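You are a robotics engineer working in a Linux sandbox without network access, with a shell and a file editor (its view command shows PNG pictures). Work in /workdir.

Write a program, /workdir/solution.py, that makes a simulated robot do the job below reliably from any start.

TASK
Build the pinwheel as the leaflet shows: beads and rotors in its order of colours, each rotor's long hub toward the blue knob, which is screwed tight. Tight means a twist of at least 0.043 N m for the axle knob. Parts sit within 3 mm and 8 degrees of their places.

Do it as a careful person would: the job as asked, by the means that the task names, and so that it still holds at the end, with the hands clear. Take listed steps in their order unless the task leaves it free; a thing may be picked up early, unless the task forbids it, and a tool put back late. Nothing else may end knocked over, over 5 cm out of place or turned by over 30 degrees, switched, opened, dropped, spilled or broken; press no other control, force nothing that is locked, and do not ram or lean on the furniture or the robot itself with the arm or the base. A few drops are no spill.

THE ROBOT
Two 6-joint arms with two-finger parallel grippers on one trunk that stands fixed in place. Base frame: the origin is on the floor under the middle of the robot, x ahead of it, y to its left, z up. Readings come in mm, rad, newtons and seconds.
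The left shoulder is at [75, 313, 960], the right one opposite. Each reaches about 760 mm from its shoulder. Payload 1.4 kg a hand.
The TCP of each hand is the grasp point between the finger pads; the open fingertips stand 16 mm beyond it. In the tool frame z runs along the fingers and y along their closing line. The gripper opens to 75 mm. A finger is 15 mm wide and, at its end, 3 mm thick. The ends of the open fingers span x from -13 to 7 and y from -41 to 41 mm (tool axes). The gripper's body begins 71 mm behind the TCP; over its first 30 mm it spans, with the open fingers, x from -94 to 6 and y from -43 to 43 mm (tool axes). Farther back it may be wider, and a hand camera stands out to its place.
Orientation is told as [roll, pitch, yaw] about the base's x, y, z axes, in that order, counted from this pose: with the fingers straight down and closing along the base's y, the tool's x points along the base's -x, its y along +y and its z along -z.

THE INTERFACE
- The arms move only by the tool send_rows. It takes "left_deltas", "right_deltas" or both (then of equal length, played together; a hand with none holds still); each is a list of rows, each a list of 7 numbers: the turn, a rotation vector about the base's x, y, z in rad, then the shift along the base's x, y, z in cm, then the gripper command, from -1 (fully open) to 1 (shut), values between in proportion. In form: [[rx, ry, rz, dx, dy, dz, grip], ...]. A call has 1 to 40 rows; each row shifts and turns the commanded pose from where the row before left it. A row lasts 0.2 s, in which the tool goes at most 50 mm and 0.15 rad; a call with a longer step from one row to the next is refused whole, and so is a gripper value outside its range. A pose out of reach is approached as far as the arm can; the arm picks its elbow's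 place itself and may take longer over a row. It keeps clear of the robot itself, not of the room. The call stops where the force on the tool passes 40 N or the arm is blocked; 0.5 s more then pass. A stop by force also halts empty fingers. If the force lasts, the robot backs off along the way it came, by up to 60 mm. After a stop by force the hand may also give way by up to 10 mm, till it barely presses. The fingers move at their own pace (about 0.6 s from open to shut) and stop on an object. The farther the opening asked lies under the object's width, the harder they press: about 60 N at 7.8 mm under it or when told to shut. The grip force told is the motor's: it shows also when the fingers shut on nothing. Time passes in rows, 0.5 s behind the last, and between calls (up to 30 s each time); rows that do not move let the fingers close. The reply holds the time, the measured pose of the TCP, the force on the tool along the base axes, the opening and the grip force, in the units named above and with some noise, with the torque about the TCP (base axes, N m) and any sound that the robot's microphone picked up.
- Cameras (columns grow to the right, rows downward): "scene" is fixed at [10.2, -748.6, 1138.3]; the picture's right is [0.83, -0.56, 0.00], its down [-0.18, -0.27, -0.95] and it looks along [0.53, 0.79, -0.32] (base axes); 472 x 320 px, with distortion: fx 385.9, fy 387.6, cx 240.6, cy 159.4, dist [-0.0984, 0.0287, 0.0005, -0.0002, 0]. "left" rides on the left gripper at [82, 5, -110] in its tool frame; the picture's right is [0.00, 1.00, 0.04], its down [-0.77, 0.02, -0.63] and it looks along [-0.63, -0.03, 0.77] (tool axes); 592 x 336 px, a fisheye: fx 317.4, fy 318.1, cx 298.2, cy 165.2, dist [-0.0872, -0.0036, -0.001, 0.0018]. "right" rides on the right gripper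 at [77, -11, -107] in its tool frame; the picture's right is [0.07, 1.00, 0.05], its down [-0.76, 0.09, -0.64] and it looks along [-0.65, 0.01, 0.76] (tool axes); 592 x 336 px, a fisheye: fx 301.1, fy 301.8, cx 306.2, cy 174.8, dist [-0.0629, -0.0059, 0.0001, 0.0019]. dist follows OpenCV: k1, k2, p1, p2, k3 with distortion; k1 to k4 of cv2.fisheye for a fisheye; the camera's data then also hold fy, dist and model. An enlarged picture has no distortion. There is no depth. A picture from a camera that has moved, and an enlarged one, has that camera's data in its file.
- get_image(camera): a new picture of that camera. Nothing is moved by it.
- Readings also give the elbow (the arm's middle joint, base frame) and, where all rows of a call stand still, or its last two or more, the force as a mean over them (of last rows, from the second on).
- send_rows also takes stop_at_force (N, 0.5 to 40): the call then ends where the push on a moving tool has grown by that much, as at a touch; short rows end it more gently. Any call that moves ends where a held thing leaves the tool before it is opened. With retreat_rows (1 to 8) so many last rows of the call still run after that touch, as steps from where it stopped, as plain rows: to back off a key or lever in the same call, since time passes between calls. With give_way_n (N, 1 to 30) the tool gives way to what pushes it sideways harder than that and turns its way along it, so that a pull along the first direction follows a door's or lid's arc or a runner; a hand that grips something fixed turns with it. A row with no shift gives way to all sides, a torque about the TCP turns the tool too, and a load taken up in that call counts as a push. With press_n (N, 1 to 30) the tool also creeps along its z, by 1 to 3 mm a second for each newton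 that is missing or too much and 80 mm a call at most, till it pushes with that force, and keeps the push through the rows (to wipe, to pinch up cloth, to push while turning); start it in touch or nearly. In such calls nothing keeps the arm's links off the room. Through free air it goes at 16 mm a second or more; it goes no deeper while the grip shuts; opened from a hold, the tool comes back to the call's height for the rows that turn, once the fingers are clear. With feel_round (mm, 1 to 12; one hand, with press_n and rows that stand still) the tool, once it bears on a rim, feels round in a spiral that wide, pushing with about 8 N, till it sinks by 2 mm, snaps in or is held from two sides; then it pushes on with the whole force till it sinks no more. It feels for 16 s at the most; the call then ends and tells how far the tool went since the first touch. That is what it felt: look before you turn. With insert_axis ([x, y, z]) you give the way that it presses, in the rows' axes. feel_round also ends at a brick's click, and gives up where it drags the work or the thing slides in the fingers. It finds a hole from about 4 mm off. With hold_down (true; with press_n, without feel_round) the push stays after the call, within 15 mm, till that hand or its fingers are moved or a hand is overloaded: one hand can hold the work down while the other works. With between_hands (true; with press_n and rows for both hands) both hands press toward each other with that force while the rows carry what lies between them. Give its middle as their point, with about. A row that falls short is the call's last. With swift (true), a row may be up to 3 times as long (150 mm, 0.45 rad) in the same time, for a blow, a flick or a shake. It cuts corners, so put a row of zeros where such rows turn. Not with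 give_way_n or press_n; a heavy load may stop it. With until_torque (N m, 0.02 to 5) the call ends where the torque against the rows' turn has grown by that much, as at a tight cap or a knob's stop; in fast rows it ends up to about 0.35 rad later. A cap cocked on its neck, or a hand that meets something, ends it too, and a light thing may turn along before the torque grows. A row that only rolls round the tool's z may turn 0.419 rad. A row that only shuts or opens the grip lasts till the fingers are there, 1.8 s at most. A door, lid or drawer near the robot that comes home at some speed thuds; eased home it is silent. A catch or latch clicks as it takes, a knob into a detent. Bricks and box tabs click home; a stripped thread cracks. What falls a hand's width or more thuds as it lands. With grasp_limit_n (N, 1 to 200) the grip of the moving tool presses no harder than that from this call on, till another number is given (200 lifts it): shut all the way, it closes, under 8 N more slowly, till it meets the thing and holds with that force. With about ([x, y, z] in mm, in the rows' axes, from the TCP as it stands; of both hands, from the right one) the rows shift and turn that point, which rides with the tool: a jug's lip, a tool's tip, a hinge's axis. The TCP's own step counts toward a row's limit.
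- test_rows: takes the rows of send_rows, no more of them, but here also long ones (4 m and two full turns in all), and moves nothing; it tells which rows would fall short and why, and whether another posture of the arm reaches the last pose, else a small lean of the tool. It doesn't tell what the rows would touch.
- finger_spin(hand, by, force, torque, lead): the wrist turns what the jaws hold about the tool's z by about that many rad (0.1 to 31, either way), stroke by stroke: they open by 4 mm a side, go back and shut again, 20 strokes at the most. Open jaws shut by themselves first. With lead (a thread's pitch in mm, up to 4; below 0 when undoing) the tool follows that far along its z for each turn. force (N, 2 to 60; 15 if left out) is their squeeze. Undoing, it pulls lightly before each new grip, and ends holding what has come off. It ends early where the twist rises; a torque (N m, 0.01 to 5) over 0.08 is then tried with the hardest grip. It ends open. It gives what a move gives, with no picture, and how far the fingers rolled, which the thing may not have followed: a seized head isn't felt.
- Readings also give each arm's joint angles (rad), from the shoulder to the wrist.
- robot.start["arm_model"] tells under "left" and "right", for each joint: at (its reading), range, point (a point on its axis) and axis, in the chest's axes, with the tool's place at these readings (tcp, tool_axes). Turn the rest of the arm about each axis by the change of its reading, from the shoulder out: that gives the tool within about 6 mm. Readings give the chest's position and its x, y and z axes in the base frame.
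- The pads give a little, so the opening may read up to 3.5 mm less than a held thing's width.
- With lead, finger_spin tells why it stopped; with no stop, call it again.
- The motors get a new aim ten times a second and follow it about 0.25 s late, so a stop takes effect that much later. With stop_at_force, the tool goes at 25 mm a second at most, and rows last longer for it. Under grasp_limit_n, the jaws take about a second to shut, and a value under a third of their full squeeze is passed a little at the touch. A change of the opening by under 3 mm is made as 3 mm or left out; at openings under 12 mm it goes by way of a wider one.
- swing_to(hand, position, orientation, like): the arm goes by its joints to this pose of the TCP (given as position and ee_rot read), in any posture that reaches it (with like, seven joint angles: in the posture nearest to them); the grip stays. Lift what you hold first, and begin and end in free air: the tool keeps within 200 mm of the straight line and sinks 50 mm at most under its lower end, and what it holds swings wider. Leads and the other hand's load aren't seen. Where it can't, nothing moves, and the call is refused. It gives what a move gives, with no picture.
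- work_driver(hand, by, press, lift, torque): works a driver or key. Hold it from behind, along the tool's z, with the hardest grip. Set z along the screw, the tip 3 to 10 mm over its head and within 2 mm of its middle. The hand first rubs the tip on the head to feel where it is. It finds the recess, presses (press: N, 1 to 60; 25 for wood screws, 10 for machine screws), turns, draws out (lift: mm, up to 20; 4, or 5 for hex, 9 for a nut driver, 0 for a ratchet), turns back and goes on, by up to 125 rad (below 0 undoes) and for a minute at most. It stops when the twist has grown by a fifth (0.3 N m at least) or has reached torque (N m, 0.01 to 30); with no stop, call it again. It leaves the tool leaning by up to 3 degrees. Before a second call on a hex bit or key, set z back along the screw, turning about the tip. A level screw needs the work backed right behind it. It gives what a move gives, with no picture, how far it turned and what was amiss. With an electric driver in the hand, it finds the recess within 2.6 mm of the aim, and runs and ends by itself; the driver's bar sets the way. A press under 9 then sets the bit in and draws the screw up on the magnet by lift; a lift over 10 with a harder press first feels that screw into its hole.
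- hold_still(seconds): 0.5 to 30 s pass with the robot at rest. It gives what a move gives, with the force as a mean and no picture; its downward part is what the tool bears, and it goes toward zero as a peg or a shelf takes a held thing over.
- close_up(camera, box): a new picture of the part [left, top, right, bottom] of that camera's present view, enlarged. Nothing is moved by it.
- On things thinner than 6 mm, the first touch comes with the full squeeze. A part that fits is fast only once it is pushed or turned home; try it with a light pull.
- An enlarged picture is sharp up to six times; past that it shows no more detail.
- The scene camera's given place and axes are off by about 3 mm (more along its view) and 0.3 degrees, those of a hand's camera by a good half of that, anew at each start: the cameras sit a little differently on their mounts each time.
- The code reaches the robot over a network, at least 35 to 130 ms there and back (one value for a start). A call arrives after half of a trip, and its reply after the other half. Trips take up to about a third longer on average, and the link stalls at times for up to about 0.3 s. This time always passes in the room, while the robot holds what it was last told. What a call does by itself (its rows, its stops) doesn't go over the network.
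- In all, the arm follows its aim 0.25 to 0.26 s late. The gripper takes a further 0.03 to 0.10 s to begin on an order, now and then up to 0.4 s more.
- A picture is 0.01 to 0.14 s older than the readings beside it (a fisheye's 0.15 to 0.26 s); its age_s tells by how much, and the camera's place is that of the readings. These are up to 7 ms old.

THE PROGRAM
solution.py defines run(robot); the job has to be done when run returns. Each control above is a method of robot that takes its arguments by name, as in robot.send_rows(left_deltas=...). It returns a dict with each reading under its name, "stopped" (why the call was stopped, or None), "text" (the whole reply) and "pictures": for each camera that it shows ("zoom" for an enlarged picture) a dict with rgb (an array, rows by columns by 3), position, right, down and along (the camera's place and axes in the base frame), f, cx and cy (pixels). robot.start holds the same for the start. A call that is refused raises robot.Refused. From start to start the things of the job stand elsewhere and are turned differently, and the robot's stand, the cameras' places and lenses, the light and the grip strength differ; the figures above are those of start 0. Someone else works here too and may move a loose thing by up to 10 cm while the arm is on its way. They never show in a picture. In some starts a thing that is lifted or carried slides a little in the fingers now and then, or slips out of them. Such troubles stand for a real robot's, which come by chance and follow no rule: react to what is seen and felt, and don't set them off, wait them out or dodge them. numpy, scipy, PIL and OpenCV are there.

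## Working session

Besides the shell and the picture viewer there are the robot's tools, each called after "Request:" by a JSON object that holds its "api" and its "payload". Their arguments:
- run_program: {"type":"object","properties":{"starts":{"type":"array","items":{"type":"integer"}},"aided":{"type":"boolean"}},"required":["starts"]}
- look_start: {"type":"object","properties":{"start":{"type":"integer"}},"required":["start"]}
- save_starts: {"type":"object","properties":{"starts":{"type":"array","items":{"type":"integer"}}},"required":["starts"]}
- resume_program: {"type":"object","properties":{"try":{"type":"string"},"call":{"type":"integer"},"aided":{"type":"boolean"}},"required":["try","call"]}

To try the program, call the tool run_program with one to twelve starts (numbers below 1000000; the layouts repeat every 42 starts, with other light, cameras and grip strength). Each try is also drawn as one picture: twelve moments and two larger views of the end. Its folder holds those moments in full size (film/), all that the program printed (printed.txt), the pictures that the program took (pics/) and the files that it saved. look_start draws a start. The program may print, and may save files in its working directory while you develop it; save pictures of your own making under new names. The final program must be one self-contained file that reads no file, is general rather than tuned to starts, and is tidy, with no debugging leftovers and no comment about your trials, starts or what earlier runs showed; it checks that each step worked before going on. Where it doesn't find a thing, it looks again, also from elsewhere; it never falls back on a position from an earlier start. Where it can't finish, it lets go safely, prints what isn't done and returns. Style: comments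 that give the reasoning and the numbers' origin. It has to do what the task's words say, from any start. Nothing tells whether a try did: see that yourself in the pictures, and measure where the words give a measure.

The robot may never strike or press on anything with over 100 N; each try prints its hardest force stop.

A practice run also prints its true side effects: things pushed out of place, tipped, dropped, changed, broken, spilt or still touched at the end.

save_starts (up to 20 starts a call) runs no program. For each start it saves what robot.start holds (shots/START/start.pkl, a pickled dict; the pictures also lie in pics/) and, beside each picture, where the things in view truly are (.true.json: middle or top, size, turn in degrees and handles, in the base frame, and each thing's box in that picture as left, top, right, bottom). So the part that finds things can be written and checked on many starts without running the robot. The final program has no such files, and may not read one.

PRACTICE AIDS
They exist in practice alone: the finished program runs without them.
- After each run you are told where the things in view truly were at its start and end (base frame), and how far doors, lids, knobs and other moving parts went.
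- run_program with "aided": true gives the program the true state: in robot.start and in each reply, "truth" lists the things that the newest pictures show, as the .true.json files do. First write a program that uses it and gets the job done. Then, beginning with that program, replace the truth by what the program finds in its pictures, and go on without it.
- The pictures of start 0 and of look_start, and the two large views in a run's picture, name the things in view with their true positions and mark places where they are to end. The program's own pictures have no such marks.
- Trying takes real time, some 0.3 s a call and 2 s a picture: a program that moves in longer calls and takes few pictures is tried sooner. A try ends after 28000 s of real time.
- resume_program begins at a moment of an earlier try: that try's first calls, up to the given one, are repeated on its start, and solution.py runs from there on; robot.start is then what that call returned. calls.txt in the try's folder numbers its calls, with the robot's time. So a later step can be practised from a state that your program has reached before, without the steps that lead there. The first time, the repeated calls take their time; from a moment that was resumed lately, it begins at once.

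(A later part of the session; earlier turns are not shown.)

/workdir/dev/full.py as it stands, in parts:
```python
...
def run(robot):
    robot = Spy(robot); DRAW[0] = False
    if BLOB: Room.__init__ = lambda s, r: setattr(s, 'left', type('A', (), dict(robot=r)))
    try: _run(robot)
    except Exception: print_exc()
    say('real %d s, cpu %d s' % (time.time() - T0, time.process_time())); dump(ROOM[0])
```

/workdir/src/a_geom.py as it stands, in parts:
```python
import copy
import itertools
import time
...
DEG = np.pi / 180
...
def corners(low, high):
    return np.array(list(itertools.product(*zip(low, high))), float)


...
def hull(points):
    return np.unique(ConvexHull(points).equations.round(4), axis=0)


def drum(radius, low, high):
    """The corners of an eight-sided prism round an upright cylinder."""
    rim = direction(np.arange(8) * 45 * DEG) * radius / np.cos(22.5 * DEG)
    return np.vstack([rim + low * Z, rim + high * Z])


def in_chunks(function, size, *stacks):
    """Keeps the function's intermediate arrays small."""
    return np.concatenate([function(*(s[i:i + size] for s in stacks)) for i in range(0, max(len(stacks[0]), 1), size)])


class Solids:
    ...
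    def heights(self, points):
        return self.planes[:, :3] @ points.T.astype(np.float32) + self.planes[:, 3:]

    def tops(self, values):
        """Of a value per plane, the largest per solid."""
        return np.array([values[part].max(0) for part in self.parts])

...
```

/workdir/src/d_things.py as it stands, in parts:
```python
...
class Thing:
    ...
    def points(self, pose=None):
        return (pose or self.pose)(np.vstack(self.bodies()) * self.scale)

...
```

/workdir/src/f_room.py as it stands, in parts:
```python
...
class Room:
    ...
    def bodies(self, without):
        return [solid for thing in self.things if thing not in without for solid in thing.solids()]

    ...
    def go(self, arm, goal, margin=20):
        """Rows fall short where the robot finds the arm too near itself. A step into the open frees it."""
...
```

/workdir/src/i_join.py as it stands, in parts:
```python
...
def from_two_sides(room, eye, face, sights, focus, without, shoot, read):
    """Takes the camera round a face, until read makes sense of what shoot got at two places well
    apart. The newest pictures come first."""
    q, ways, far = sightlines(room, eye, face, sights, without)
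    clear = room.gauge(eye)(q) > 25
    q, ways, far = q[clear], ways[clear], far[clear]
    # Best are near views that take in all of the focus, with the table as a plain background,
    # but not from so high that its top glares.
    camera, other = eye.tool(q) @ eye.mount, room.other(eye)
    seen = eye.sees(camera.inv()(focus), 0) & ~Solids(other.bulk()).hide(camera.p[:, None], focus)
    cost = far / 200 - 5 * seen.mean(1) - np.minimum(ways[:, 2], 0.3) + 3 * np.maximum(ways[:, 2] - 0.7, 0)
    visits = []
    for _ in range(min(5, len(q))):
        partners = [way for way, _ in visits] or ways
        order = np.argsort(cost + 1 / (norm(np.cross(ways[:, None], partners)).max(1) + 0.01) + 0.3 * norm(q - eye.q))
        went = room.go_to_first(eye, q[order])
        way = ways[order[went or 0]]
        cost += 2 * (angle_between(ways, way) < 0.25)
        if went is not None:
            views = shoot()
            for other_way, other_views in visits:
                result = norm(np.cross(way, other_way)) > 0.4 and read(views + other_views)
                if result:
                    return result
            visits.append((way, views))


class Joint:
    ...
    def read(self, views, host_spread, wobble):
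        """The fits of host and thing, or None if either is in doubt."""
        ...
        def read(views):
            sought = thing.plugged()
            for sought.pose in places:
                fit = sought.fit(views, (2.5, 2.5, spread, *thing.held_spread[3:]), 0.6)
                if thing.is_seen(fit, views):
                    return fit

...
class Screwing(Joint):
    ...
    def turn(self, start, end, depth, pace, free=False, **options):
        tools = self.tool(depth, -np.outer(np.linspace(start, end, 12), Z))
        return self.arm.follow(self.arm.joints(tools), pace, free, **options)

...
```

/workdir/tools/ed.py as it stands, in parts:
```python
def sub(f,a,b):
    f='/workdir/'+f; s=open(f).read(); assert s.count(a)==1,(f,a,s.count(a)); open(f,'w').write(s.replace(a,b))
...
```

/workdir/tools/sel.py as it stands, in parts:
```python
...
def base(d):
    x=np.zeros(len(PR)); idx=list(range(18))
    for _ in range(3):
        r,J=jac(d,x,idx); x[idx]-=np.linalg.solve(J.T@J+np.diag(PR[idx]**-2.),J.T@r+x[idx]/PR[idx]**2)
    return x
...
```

```bash
cd /workdir && cat src/d_things.py
```

```text
# ---------------------------------------------------------------- the things
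# Sizes are measured from close-ups, for a kit of scale 1; the kit's real scale comes out of the
# calibration. Each part's origin is the middle of the face that goes on first, with z
# pointing into the part, so every part is fitted by a move along its own -z.

# How a colour differs from its likely surroundings, in the terms of colour_axes.
CUES = {"green": (0, -1, 0.2), "orange": (0, 1, 0.5), "white": (1, -0.6, -0.6), "yellow": (0, 0, 1),
        "blue": (0, -0.3, -1), "brown": (-1, 1, 0), None: (0, 0, 0)}
# The last two of those axes for each plastic at its palest. Glare makes orange as good as yellow.
TINTS = {"green": (-0.35, 0.4), "orange": (0.2, 0.5), "yellow": (0.2, 0.5), "white": (0, 0.08), "blue": (0, -0.34)}

# How far the tool may lean in a grip at the table: one way the fingers' heels come down to it,
# the other way the camera.
LEANS = np.array([-32, -26, -20, -14, -7, 0, 10, 20, 28, 35, 41, 46, 49]) * DEG


def lathe(pose, profile, eye, cue=ANY, n=20):
    """The edges of a convex turned body. profile lists (radius, height) from the rim of the
    bore in the bottom round to that in the top; a radius of 0 means no bore."""
    e = pose.inv()(eye)
    r, z = np.transpose(profile)
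    out, up = unit(np.c_[np.diff(z), -np.diff(r)]).T
    turn = (np.arange(n)[:, None] + ALONG) * 2 * np.pi / n
    spokes = direction(turn)
    facing = out[:, None] * (spokes[:, 2] @ e - r[:-1, None]) + (up * (e[2] - z[:-1]))[:, None] > 0
    edges = []
    for i in np.flatnonzero(r):
        ring = pose(spokes * r[i] + z[i] * Z)
        if i in (0, len(r) - 1):
            edges.append((ring, facing[-1], DARKER) if i else (ring, facing[0], -DARKER))
        else:
            edges.append((ring, 1 * facing[i] + facing[i - 1], np.outer(1.0 * facing[i] - facing[i - 1], cue)))
    for i in np.flatnonzero(np.diff(z) > 2):
        graze = (r[i] - up[i] * (e[2] - z[i]) / out[i]) / (np.hypot(e[0], e[1]) + 1e-9)
        for side in (1, -1):
            spoke = direction(heading(e) + side * np.arccos(np.clip(graze, -1, 1)))
            edges.append(line(pose(spoke * r[i] + z[i] * Z), pose(spoke * r[i + 1] + z[i + 1] * Z),
                              int(2.2 * np.sqrt(z[i + 1] - z[i])), abs(graze) < 1, side * np.array(cue)))
    return edges


def cuboid(pose, half, height, rounding, eye, cue=ANY, across=5, up=5):
    """The edges of an upright square prism, half as wide as given."""
    h, low, high = half - rounding, rounding, height - rounding
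    edges = []
    for k in range(4):
        side = pose @ Pose(rot(Z, k * np.pi / 2))
        e = side.inv()(eye)
        for a, b, n, next_face in (((h, h, high), (h, -h, high), across, Z), ((h, -h, low), (h, h, low), across, -Z),
                                   ((h, h, low), (h, h, high), up, Y)):
            facing, beyond = (e - a) @ X > 0, (e - a) @ next_face > 0
            way = 1.0 * facing - beyond
            out = rounding * unit(way * np.cross(np.subtract(b, a), e - a) if way else X + next_face)
            edges.append(line(side(a + out), side(b + out), n, 1 * facing + beyond, way * np.array(cue)))
    return edges


def ring(radius, height, n=24, turn=0.0):
    return direction(turn + np.arange(n) * 2 * np.pi / n) * radius + height * Z


def border(half_x, half_y, height, off, nx, ny):
    """Points just inside a rectangle's sides, and their partners just outside."""
    x, y = (np.linspace(off - half, half - off, n) for half, n in ((half_x, nx), (half_y, ny)))
    on = np.vstack([np.outer(x, X) + half_y * Y, np.outer(y, Y) + half_x * X])
    out = np.repeat([Y, X], [nx, ny], 0) * off
    return [np.vstack([p, -p]) + height * Z for p in (on - out, on + out)]


class Thing:
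    scale = 1.0     # of the whole kit
    sides = 36      # as good as round
    squeeze = 30    # N
    stroke = 0, 0   # how far the hand must be able to turn it in its place, back and on
    colour = None
    turns, spans = (0.0,), (None,)  # the turns about the upright and the sizes in which it is looked for
    raised = 3.0    # how far over the table it is looked for: parts lie on it or in a tray
    swell = 0.0     # by what share blur and shine may change its width in a picture
    roughness = 1.2     # by how many pixels its edges may miss the outline in a close-up
    # How far it may be off its believed pose, in its own axes: where it lies, and in the fingers.
    lying_spread, held_spread = (2.5, 2.5, 0.7, 0.005, 0.005, 0), (3, 3, 3, 0.03, 0.03, 0)
    sights = -0.1, 0.6  # from where its fitting is best watched: sines of the angle over the host's mouth

    def __init__(self, pose, colour=None):
        self.pose = pose
        self.colour = colour or self.colour
        self.cue = np.array(CUES[self.colour], float)

    def __str__(self):
        return f"{self.colour or 'wooden'} {type(self).__name__.lower()}"

    width = property(lambda self: 2 * self.radius * self.scale)

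    def spins(self):
        """The turns about its z after which it fits its place as before."""
        return Pose(rot(Z, np.arange(self.sides) * 2 * np.pi / self.sides))

    def alike(self, pose):
        """The poses that mean the same as this one where it lies."""
        return pose @ self.spins()

    def resting(self):
        """Its pose when it lies ready on the origin."""
        return Pose()

    def lies(self):
        """The poses in which it may be found there, the likeliest first."""
        return [self.resting()]

    def plugged(self):
        """A copy of the part that looks as it does on its host."""
        return copy.copy(self)

    def points(self, pose=None):
        return (pose or self.pose)(np.vstack(self.bodies()) * self.scale)

    def focus(self):
        """What a close-up of it has to take in."""
        return self.pose(self.bodies()[0] * self.scale)

    def solids(self, pose=None):
        return [hull((pose or self.pose)(body * self.scale)) for body in self.bodies()]

    def fit(self, views, spread, wobble=0.0, pivot=Pose()):
        """The fit of its outline, from its believed pose; the spread is about the pivot, in its own
        frame. Each view may be off sideways by wobble. The new pose, and how far the outline lies
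        off it in each view, are kept in the fit."""
        def pose(x):
            return self.pose @ pivot.nudged(x) @ pivot.inv()

        def shift(x, view):
            return view.pose.R[:, :2] @ x[7 + 2 * views.index(view):][:2]

        def outline(x, view):
            return self.edges(pose(x).shifted(shift(x, view)) @ Pose(np.diag(1 + x[6] * (X + Y))), view.pose.p)

        fit = Fit(outline, [*spread, self.swell] + [wobble] * 2 * len(views), views, self.roughness)
        fit.pose, fit.shifts = pose(fit.x), [shift(fit.x, view) for view in views]
        return fit

    def is_seen(self, fit, views):
        """The thing itself gives shares of 0.6 to 1, and anything else hardly 0.5."""
        return fit.share > 0.55 and min(fit.shares) > 0.45

    def grips(self):
        """Poses of the tool in its frame, and what speaks against each. The fingers come from its
        top, leaning about their closing line, and end grip_height over its bottom."""
        x = 5 * np.sin(LEANS)
        height = self.grip_height + (6 - abs(x)) * abs(np.sin(LEANS))
        grips = Pose(rot(Y, np.pi - LEANS), np.outer(height, Z)) @ Pose(p=-np.outer(x, X) - 16 * Z)
        return grips, LEANS ** 2


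class Turned(Thing):
    swell = 0.012

    def __init_subclass__(cls):
        cls.radius, cls.height = np.max(cls.profile, 0)

    def edges(self, pose, eye):
        """A white side in the shade may be darker than what is behind it."""
        return lathe(pose, np.array(self.profile) * self.scale, eye, ANY if self.colour == "white" else self.cue)

    def plugged(self):
        """Its bore is filled, and other colours are behind it."""
        part = super().plugged()
        part.profile, part.cue = ((0, 0), *self.profile[1:-1], (0, self.height)), ANY
        return part

    def is_seen(self, fit, views):
        """Parts of one shape differ in their colour only. Top or side may glare, but not both."""
        tints = []
        for view in views:
            facing = heading(fit.pose.inv()(view.pose.p)) + np.linspace(-0.9, 0.9, 24)
            for spots in ring(0.75 * self.radius, self.height), 0.85 * self.radius * direction(facing) + 0.7 * self.height * Z:
                tints.append(np.median(colour_axes(view.sample(view.project(fit.pose(spots * self.scale)))), 0)[1:])
        tint = max(tints, key=norm)
        return super().is_seen(fit, views) and min(TINTS.values(), key=lambda t: norm(t - tint)) == TINTS[self.colour]

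    def bodies(self):
        return [drum(self.radius, 0, self.height)]

    def marks(self):
        return [(ring(0.7 * self.radius, 0.75 * self.height), ring(self.radius + 5, 0.75 * self.height), self.cue)]


class Bead(Turned):
    profile = (8.78, 0), (12.55, 0), (16.4, 6.15), (16.4, 22.8), (12.55, 28.95), (8.78, 28.95)
    grip_height = 7.0


class Spacer(Turned):
    colour = "yellow"
    profile = (3.28, 0), (6.9, 0), (7.7, 0.8), (7.7, 8.05), (6.9, 8.85), (3.28, 8.85)
    grip_height, sights = 1.2, (-0.6, -0.05)

    def marks(self):
        """Yellower, but not redder as orange is."""
        return [(inner, outer, (0, -0.7, 1)) for inner, outer, _ in super().marks()]


class Knob(Turned):
    colour, stroke, roughness = "blue", (-30 * DEG, 60 * DEG), 3     # it is ribbed
    profile = (2.5, 0), (11.6, 0), (12.9, 1.5), (12.55, 12.4), (11.55, 13.4), (0, 13.4)
    grip_height, sights = 2.5, (-0.52, -0.12)


class Rotor(Turned):
    profile = (3.28, 0), (8.9, 0), (9.65, 0.75), (9.65, 24.4), (8.9, 25.15), (3.28, 25.15)
    grip_height = 13.5      # just over the blades' roots
    sights = -0.75, -0.33   # from the side, the blades hide the hub's end
    span, spans = 67.0, (38.0, 52.5, 67.0)      # radius over the blades; the largest until it is measured
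    turns = np.arange(0, 60, 5) * DEG
    lying_spread = 2.5, 2.5, 1, 0.04, 0.04, 0   # a blade may lie on a rim

    def edges(self, pose, eye):
        """The near end of the hub. Blades of the same colour lie behind it and hide the rest."""
        k = self.scale
        if dot(eye - pose.p, pose.z) > 0:
            pose = pose @ Pose(rot(X, np.pi), self.height * k * Z)
        return lathe(pose, np.array(self.profile) * k, eye)[:3 if self.profile[0][0] else 2]

    def bodies(self):
        return [drum(self.radius, 0, self.height), drum(self.span, 0, 13)]

    def marks(self):
        """Each of the six blades against the gap at its side and the ground beyond its tip."""
        inner = [ring(r * self.span * self.scale, 7, 6) for r in (0.5, 0.8, 0.88)]
        outer = [ring(r * self.span * self.scale, 7, 6, turn * DEG) for r, turn in ((0.8, 30), (1.15, 0), (1.08, 0))]
        return [(np.vstack(inner), np.vstack(outer), self.cue)]


class Stick(Thing):
    sides, squeeze = 4, 60
    radius, height, swell = 5.75, 183.25, 0.02
    # Its rounded edges show its roll only to 3 degrees; the pads and the hole set it better than that.
    lying_spread, held_spread = (2, 2, 2.5, 0.015, 0.02, 0), (3, 3, 1.5, 0.03, 0.03, 0)
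    standing_spread, sights = (1, 1, 0.7, 0.012, 0.012, 0), (0.25, 0.8)
    turns = np.arange(0, 180, 2.5) * DEG

    def marks(self):
        return [(*border(self.height * self.scale / 2, self.radius, 16, 3.5, 14, 4), (1, -1, 0))]

    def alike(self, pose):
        """With its x side up, and either end as its bottom."""
        pose = (pose @ self.spins())[(pose @ self.spins()).x[:, 2].argmax()]
        return pose @ Pose(rot(X, [0, np.pi]), [0 * Z, self.height * self.scale * Z])

    def resting(self):
        return Pose(rot(Y, -np.pi / 2), np.array([self.height / 2, 0, self.radius]) * self.scale)

    def mouth(self, pose=None):
        return (pose or self.pose) @ Pose(p=self.height * self.scale * Z)

    def edges(self, pose, eye):
        return cuboid(pose, self.radius * self.scale, self.height * self.scale, 0.7, eye, across=3, up=30)

    def fit(self, views, spread, *more):
        """Where it hovers over the foot, the hole's rim or the wood's grain may pass for its end.
        A fit that starts higher up then has fewer misses."""
        fits = [super().fit(views, spread, *more)]
        if spread is self.held_spread and not views[0].hidden(self.pose(-6 * Z)):
            fits.append(Thing.fit(Stick(self.pose @ Pose(p=4 * Z)), views, spread, *more))
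        return max(fits, key=lambda fit: fit.share)

    def is_seen(self, fit, views):
        """Where it has been pushed along its length, most of it still fits, but more a little farther on."""
        shifts = (-20, 20) if abs(fit.pose.z[2]) < 0.5 else ()
        farther = (Stick(fit.pose @ Pose(p=shift * Z)).fit(views, (1, 1, 0, 0.005, 0.005, 0), 0.7) for shift in shifts)
        return super().is_seen(fit, views) and all(f.score * f.count < fit.score * fit.count for f in farther)

    def bodies(self):
        return [corners((-self.radius, -self.radius, 0), (self.radius, self.radius, self.height))]

    def grips(self):
        """Across its x side, with the camera toward either end; the fingers stop short of its far side."""
        lean, end, height = (a.ravel() for a in np.meshgrid(LEANS, (0, np.pi), (55, 85, 115, 150)))
        across = Pose(rot(Y, np.pi / 2) @ rot(Z, end), np.outer(height, Z) + np.outer(6 * abs(np.sin(lean)) - 5.3, X))
        return across @ Pose(rot(Y, np.pi - lean)) @ Pose(p=-16 * Z), lean ** 2 + abs(height - 85) / 100


class Block(Thing):
    """The axle block; its axle runs along x."""
    sides, squeeze, colour = 1, 60, "brown"
    radius, height = 12.6, 29.05
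    axle_height, axle_end, grip_height = 17.4, 115.5, 7.0
    lying_spread, held_spread = (2.5, 2.5, 0.7, 0.005, 0.015, 0.02), (3, 3, 3, 0.03, 0.03, 0.02)
    standing_spread = 2.5, 2, 0.7, 0.01, 0.015, 0.015
    bare = shaft = 102.9    # how much of the axle no part covers yet, and its whole length
    thread = (0, -9), (2.35, -9), (2.35, -1.2), (1.3, 0), (0, 0)
    turns = np.arange(0, 360, 3) * DEG

    def marks(self):
        """Even where its top glares, the cube is more purple than the tray's wood, and the steel is bluer."""
        axle = np.repeat(np.outer(np.linspace(20, 110, 10), X), 2, 0) + 20 * Z
        return [(ring(7, 24), ring(22, 24), (-0.3, 1, -1)), (axle, axle + np.outer([7, -7] * 10, Y), (0, -0.5, -1))]

    def resting(self):
        """Off its fork it tips over the cube's edge until the axle's end is down."""
        edge = Pose(p=self.radius * self.scale * X)
        return edge @ Pose(rot(Y, 8.45 * DEG)) @ edge.inv()

    def lies(self):
        return [Pose(), self.resting()]

    def focus(self):
        return self.points()

    def mouth(self, pose=None):
        return (pose or self.pose) @ Pose(rot(Y, np.pi / 2), np.array([self.axle_end, 0, self.axle_height]) * self.scale)

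    def edges(self, pose, eye):
        k, tip = self.scale, self.mouth(pose)
        shaft = np.array([(0, -self.bare), (2.85, -self.bare), (2.85, -10.5), (0, -10.5)])
        return (cuboid(pose, self.radius * k, self.height * k, 0.3, eye, self.cue)
                + lathe(tip, np.array(self.thread) * k, eye, n=10)[2:] + lathe(tip, shaft * k, eye)[2:])

    def is_seen(self, fit, views):
        """By cube and thread alone: the polished shaft mirrors the tray, and may not show against it."""
        ends = Block(fit.pose)
        ends.bare = 11
        return super().is_seen(ends.fit(views, np.zeros(6), 0.7), views)

    def bodies(self):
        return [corners((-self.radius, -self.radius, 0), (self.radius, self.radius, self.height)),
                corners((0, -2.9, self.axle_height - 2.9), (self.axle_end, 2.9, self.axle_height + 2.9))]

    def grips(self):
        """By the two sides that run along the axle."""
        grips, costs = super().grips()
        twice = np.tile(np.arange(len(costs)), 2)
        return Pose(rot(Z, np.repeat([0, np.pi], len(costs)))) @ grips[twice], costs[twice]


class Foot(Thing):
    """Its origin is the mouth of its hole."""
    sides, colour = 4, "brown"
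    radius, height, wood, hole = 53.0, 30.85, 24.7, 6.55
    standing_spread = 2, 2, 0.3, 0.002, 0.002, 0.02
    turns = np.arange(0, 90, 10) * DEG

    def resting(self):
        return Pose(p=self.height * self.scale * Z)

    def marks(self):
        """Redder and darker, but not yellower, than what is round it."""
        return [(*border(self.radius, self.radius, 20, 20, 6, 6), (-0.2, 1, -0.5))]

    def mouth(self, pose=None):
        return pose or self.pose

    def edges(self, pose, eye):
        w, h, a = np.array([self.radius, self.wood, self.hole]) * self.scale
        edges = []
        for k in range(4):
            side = pose @ Pose(rot(Z, k * np.pi / 2))
            e = side.inv()(eye)
            edges += [line(side([w, -w, 0]), side([w, w, 0]), 12, True, ANY if e[0] > w else (-0.3, 1, 0)),
                      line(side([w, w, -h]), side([w, w, 0]), 3, e[0] > w or e[1] > w),
                      line(side([w, -w, -h]), side([w, w, -h]), 4, e[0] > w + 30, (0, 1, 0)),
                      line(side([a, -a, 0]), side([a, a, 0]), 2, e[0] > 0, DARKER)]
        return edges

    def bodies(self):
        return [corners((-self.radius, -self.radius, -self.height), (self.radius, self.radius, 0))]


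class Tray(Thing):
    """Its origin is on the table. It isn't part of the kit, and has its own size."""
    scale, raised, swell = 1.0, 0.0, 0.03
    height, floor, wall = 15.0, 5.0, 6.5
    span, spans = 140.0, range(116, 170, 8)     # half its width
    lying_spread, turns = (4, 4, 1, 0, 0, 0.025), np.arange(-45, 45, 3) * DEG

    def marks(self):
        return [(*border(self.span, self.span, self.height, 10, 10, 10), (0, 0.5, 1))]

    def edges(self, pose, eye):
        """Fits settle 1.5 mm inside the rim's outer face."""
        return cuboid(pose, self.span - 1.5, self.height, 0.5, eye, (0, 0.5, 1), across=20, up=1)

    def holds(self, points):
        return np.abs(self.pose.inv()(points)[..., :2]).max(-1) < self.span

    def bodies(self):
        rim = corners((self.span - self.wall, -self.span, 0), (self.span, self.span, self.height))
        return [rim @ rot(Z, k * np.pi / 2) for k in range(4)]


class StickTray(Tray):
    def bodies(self):
        """It also has a fork for the axle and two rests for the stick."""
        rests = (-0.15, -0.2, 10, 20), (0.48, -0.7, 15, 12), (-0.46, -0.7, 15, 12)
        return super().bodies() + [corners((-4, -half, 0), (4, half, top)) + self.span * (x * X + y * Y) for x, y, half, top in rests]


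class Leaflet(Thing):
    """Its origin is on the table, under the middle of its lower edge. It leans back along x."""
    scale, raised, colour = 1.0, 0.0, "white"
    lying_spread, turns = (5, 5, 1.5, 0.003, 0.005, 0.04), np.arange(-40, 41, 2) * DEG
    sheet = Pose(rot(Z, -np.pi / 2) @ rot(X, 60 * DEG), 5 * Z)  # x to the reader's right, y up the page
    beads = (50, 211), (50, 227), (50, 243)     # in step 3, from the bottom up
    rotors = (-11, 174), (90, 174), (191, 174)  # the parts lists of steps 6, 7 and 8

    def on_sheet(self, places, pose=Pose()):
        return (pose @ self.sheet)(np.c_[places, np.zeros(len(places))])

    def marks(self):
        """Drawings of the foot and the knob, against the blank paper beside them."""
        spots = {21: ((40, 20), (64, 85)), 38: ((-60, -80), (-60, -90)), 70: ((138, 117), (164, 186)), 85: ((-11, -45), (-11, 12)),
                 107: ((-58, -80), (-38, -15), (43, 20), (63, 85))}
        return [(*(self.on_sheet([(x, y) for x in xs]) for xs in zip(*pairs)), DARKER) for y, pairs in spots.items()]

    def edges(self, pose, eye):
        ends = self.on_sheet([(-210.4, 0), (210.4, 0), (210.4, 300.4), (-210.4, 300.4)], pose)
        return [line(a, b, 30) for a, b in zip(ends, np.roll(ends, -1, 0))]

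    def bodies(self):
        return [np.vstack([corners((0, -211, 0), (194, 211, 5)), corners((148, -211, 265), (155, 211, 266))])]
```

```bash
cd /workdir && awk 'length>130{print FILENAME":"FNR": "$0}' src/*.py; awk 'length>120' src/*.py | wc -l; cat tools/ed.py; cat tools/dryall.sh
```

```text
src/a_geom.py:166:         return in_chunks(lambda some: self.tops(self.heights(some)).min(0), 3000, points.reshape(-1, 3)).reshape(points.shape[:-1])
src/d_things.py:396:         return super().bodies() + [corners((-4, -half, 0), (4, half, top)) + self.span * (x * X + y * Y) for x, y, half, top in rests]
src/d_things.py:412:         spots = {21: ((40, 20), (64, 85)), 38: ((-60, -80), (-60, -90)), 70: ((138, 117), (164, 186)), 85: ((-11, -45), (-11, 12)),
src/f_room.py:30:         return ([hull(middle + corners((-160, -450, -900), (102, 450, -62))), hull(middle + corners((-190, -60, -70), (-72, 60, 800)))]
22
def sub(f,a,b):
    f='/workdir/'+f; s=open(f).read(); assert s.count(a)==1,(f,a,s.count(a)); open(f,'w').write(s.replace(a,b))
def between(f,a,b,new):
    f='/workdir/'+f; s=open(f).read(); assert s.count(a)==1,(f,a,s.count(a)); i=s.index(a); j=s.index(b,i+1) if b else len(s); open(f,'w').write(s[:i]+new+s[j:])
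export OMP_NUM_THREADS=1 OPENBLAS_NUM_THREADS=1
cd /workdir; s=$1
python tools/dry.py $(for i in 0 1 2 3 4 5 6 7 8 9; do echo $i:$s; done) > /tmp/a.txt 2>&1 & python tools/dry.py $(for i in 10 11 12 13 14 15 16 17 18 19; do echo $i:$s; done) > /tmp/b.txt 2>&1; wait; cat /tmp/a.txt /tmp/b.txt > /tmp/dry$s.txt
```

```bash
cd /workdir && cp -r src /tmp/src_062 && cat > /tmp/e.py <<'EOF'
exec(open('/workdir/tools/ed.py').read())
sub('src/i_join.py', """3 * np.maximum(ways[:, 2] - 0.7, 0)
""", """3 * np.maximum(ways[:, 2] - 0.7, 0)
    # With the arm stretched or its wrist swung far out, the calibration holds only to 8 mm instead of 3.
    cost += 3 * (np.maximum(72 * DEG - q[:, 2], 0) + np.maximum(np.abs(q[:, 4]) - 70 * DEG, 0))
""")
sub('src/a_geom.py', """        return in_chunks(lambda some: self.tops(self.heights(some)).min(0), 3000, points.reshape(-1, 3)).reshape(points.shape[:-1])
""", """        distances = in_chunks(lambda some: self.tops(self.heights(some)).min(0), 3000, points.reshape(-1, 3))
        return distances.reshape(points.shape[:-1])
""")
sub('src/d_things.py', """        return super().bodies() + [corners((-4, -half, 0), (4, half, top)) + self.span * (x * X + y * Y) for x, y, half, top in rests]
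""", """        return super().bodies() + [corners((-4, -half, 0), (4, half, top)) + self.span * (x * X + y * Y)
                                   for x, y, half, top in rests]
""")
sub('src/d_things.py', """        spots = {21: ((40, 20), (64, 85)), 38: ((-60, -80), (-60, -90)), 70: ((138, 117), (164, 186)), 85: ((-11, -45), (-11, 12)),
                 107: ((-58, -80), (-38, -15), (43, 20), (63, 85))}
""", """        spots = {21: ((40, 20), (64, 85)), 38: ((-60, -80), (-60, -90)), 70: ((138, 117), (164, 186)),
                 85: ((-11, -45), (-11, 12)), 107: ((-58, -80), (-38, -15), (43, 20), (63, 85))}
""")
sub('src/f_room.py', """        return ([hull(middle + corners((-160, -450, -900), (102, 450, -62))), hull(middle + corners((-190, -60, -70), (-72, 60, 800)))]
                + [hull(arm.base(drum(55, -65, 80))) for arm in self.arms])
""", """        beam, mast = corners((-160, -450, -900), (102, 450, -62)), corners((-190, -60, -70), (-72, 60, 800))
        return [hull(middle + beam), hull(middle + mast)] + [hull(arm.base(drum(55, -65, 80))) for arm in self.arms]
""")
sub('src/a_geom.py', """import copy
""", '''"""Builds the pinwheel that the leaflet shows.

The arms are soft and read their hands centimetres off, while the parts fit to half a millimetre.
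So the work rests on the hand cameras and on fitting each part's known outline to their close-ups:

1. Both arms are calibrated by looking at the pinwheel's foot from many postures.
2. The table is surveyed, and the order of colours is read from the leaflet.
3. Stick, beads, axle block, spacer, rotors, spacer and knob are fitted in turn. One hand holds
   the part while the other one watches, and each part is looked at again once it is let go.
   A part that was moved, missed or lost is searched for, and its step starts afresh.
4. The knob is tried with a light pull, and turned until it withstands more than the twist asked for.

The file runs from the general to the particular: geometry, pictures, the things, the arms,
planning, calibration, picking, joining, finding, and last the job itself with run().
"""

import copy
''')
EOF
python /tmp/e.py && awk 'length>130{print FILENAME":"FNR": "$0}' src/*.py; python tools/build.py hooks full; timeout 570 bash tools/dryall.sh 0; tail -n 30 /tmp/a.txt /tmp/b.txt | cut -c1-200
```

```text
2509 lines
==> /tmp/a.txt <==
0 0 [577.  -6.] ok 29s |sti l1.7 l1.8 |bea l4.4 |bea l4.1 |bea l3.8 |blo l1.1 r3.4 |spa l1.3 r3.2 |rot r3.8 |rot r2.9 |rot r3.0 |spa l3.8 r4.3 |kno r3.2 arc -45 115
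1 0 [411. -30.] ok 33s |sti l1.8 |bea l2.2 |bea l2.4 |bea l2.6 |blo r3.0 |spa l11.5 r4.0 |rot r2.8 |rot r3.0 |rot r2.9 |spa r1.4 r4.1 |kno r3.0 arc -75 70
2 0 [418. -98.] ok 28s |sti r1.8 |bea l3.1 |bea l2.9 |bea r2.3 |blo r3.4 |spa r12.8 r2.9 |rot r2.4 |rot r2.3 |rot r2.4 |spa r5.5 |kno r1.3 r5.8 arc -35 55
3 0 [527. -79.] ok 28s |sti r2.4 |bea l2.9 |bea l2.8 |bea l2.9 |blo l1.0 r2.7 |spa l4.8 |rot r2.8 |rot r3.0 |rot r2.5 |spa r4.6 |kno r3.5 arc -65 95
4 0 [524.  51.] ok 36s |sti l2.8 |bea l2.7 |bea l2.3 |bea l2.3 |blo l3.1 r4.1 |spa l1.3 r2.8 |rot r3.8 |rot r2.3 |rot r2.3 |spa l1.1 r4.0 |kno r4.2 arc -55 105
no grip suits the brown block; starting that step afresh
5 0 [485.  85.] ok 41s |sti l3.2 |bea l2.2 |bea l2.3 |bea l2.3 |blo AGAIN l1.1 r3.3 |spa l1.0 r2.9 |rot r2.9 |rot r2.2 |rot r2.2 |spa l1.2 r3.8 |kno r3.4 r2.7 arc -65 85
6 0 [ 553. -158.] ok 30s |sti r1.9 r1.7 |bea l1.6 r2.4 |bea l1.1 r2.3 |bea l1.0 r2.3 |blo r3.9 |spa l4.8 |rot r3.4 |rot r3.3 |rot r3.3 |spa r5.0 |kno r3.7 arc -35 105
7 0 [587. -46.] ok 33s |sti l3.4 |bea l4.7 |bea l4.2 |bea r3.1 |blo l10.0 |spa l3.0 |rot r0.8 l2.4 |rot r0.7 l2.6 |rot l4.4 |spa l18.0 |kno r1.2 l2.6 arc -65 115
8 0 [ 571. -159.] ok 32s |sti r1.8 r1.7 |bea r4.1 |bea l1.0 r3.1 |bea l0.9 r3.1 |blo r3.5 |spa r3.2 |rot r3.3 |rot r2.5 |rot r2.5 |spa r4.3 |kno r3.0 arc -40 80
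9 0 [560. -10.] ok 33s |sti l2.3 |bea l3.5 |bea l3.3 |bea l3.2 |blo l0.9 r2.9 |spa l1.1 r3.1 |rot r2.7 |rot r2.7 |rot r2.6 |spa l7.0 r4.2 |kno r3.0 arc -59 90

==> /tmp/b.txt <==
10 0 [465. -66.] ok 29s |sti l1.8 |bea l3.0 |bea l2.6 |bea l3.1 |blo r3.8 |spa l5.3 |rot r2.6 |rot r2.9 |rot r3.0 |spa l1.8 r4.2 |kno r1.5 r2.9 arc -85 70
11 0 [ 475. -106.] ok 29s |sti l3.3 |bea l5.5 |bea l2.8 |bea r2.4 |blo l0.9 r2.5 |spa r3.9 |rot r2.4 |rot r2.4 |rot r2.6 |spa r5.1 |kno r3.2 arc -50 59
12 0 [ 379. -117.] ok 30s |sti r1.8 |bea r2.4 |bea l2.6 |bea l2.4 |blo r3.8 |spa l3.0 |rot r1.8 l3.8 |rot r1.5 l3.2 |rot r1.1 l2.7 |spa l4.5 |kno r1.1 l3.0 arc -70 70
13 0 [459. -72.] ok 30s |sti l2.1 |bea l3.3 |bea l2.8 |bea l3.2 |blo l0.9 r2.3 |spa l3.7 |rot r2.9 |rot r2.9 |rot r2.9 |spa l3.0 r4.4 |kno r1.5 r3.4 arc -40 65
14 0 [399. -72.] ok 29s |sti r1.6 |bea l2.3 |bea l2.3 |bea l2.4 |blo r3.0 |spa l1.1 r4.1 |rot r3.1 |rot r2.7 |rot r2.7 |spa r5.4 |kno r7.2 arc -40 65
15 0 [ 451. -118.] ok 25s |sti r2.5 |bea l2.7 |bea l2.7 |bea l2.9 |blo r2.6 |spa l4.7 |rot r3.6 |rot r3.5 |rot r3.5 |spa l5.3 |kno r1.4 r3.4 arc -55 90
16 0 [478.   0.] ok 28s |sti l1.6 |bea l2.3 |bea l2.3 |bea l3.0 |blo l0.9 r2.9 |spa l1.1 r3.1 |rot r2.5 |rot r2.4 |rot r2.3 |spa r5.1 |kno r4.3 arc -40 85
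17 0 [503.  67.] ok 28s |sti l2.8 |bea l2.6 |bea l2.4 |bea l2.5 |blo l3.6 |spa r4.9 |rot r2.7 |rot r2.5 |rot r2.6 |spa l1.1 r4.1 |kno r6.3 arc -35 59
18 0 [512.  55.] ok 33s |sti l2.2 |bea l2.3 |bea l3.1 |bea l3.1 |blo l2.4 r7.0 |spa r4.5 |rot r2.8 |rot r2.4 |rot r2.3 |spa r5.1 |kno r1.3 r2.8 arc -40 115
19 0 [461.  12.] ok 37s |sti l2.6 |bea l2.2 |bea l2.5 |bea l2.3 |blo l2.6 r5.1 |spa l1.3 r2.8 |rot r2.5 |rot r2.2 |rot r2.2 |spa l1.2 r4.1 |kno r3.5 arc -50 90
```

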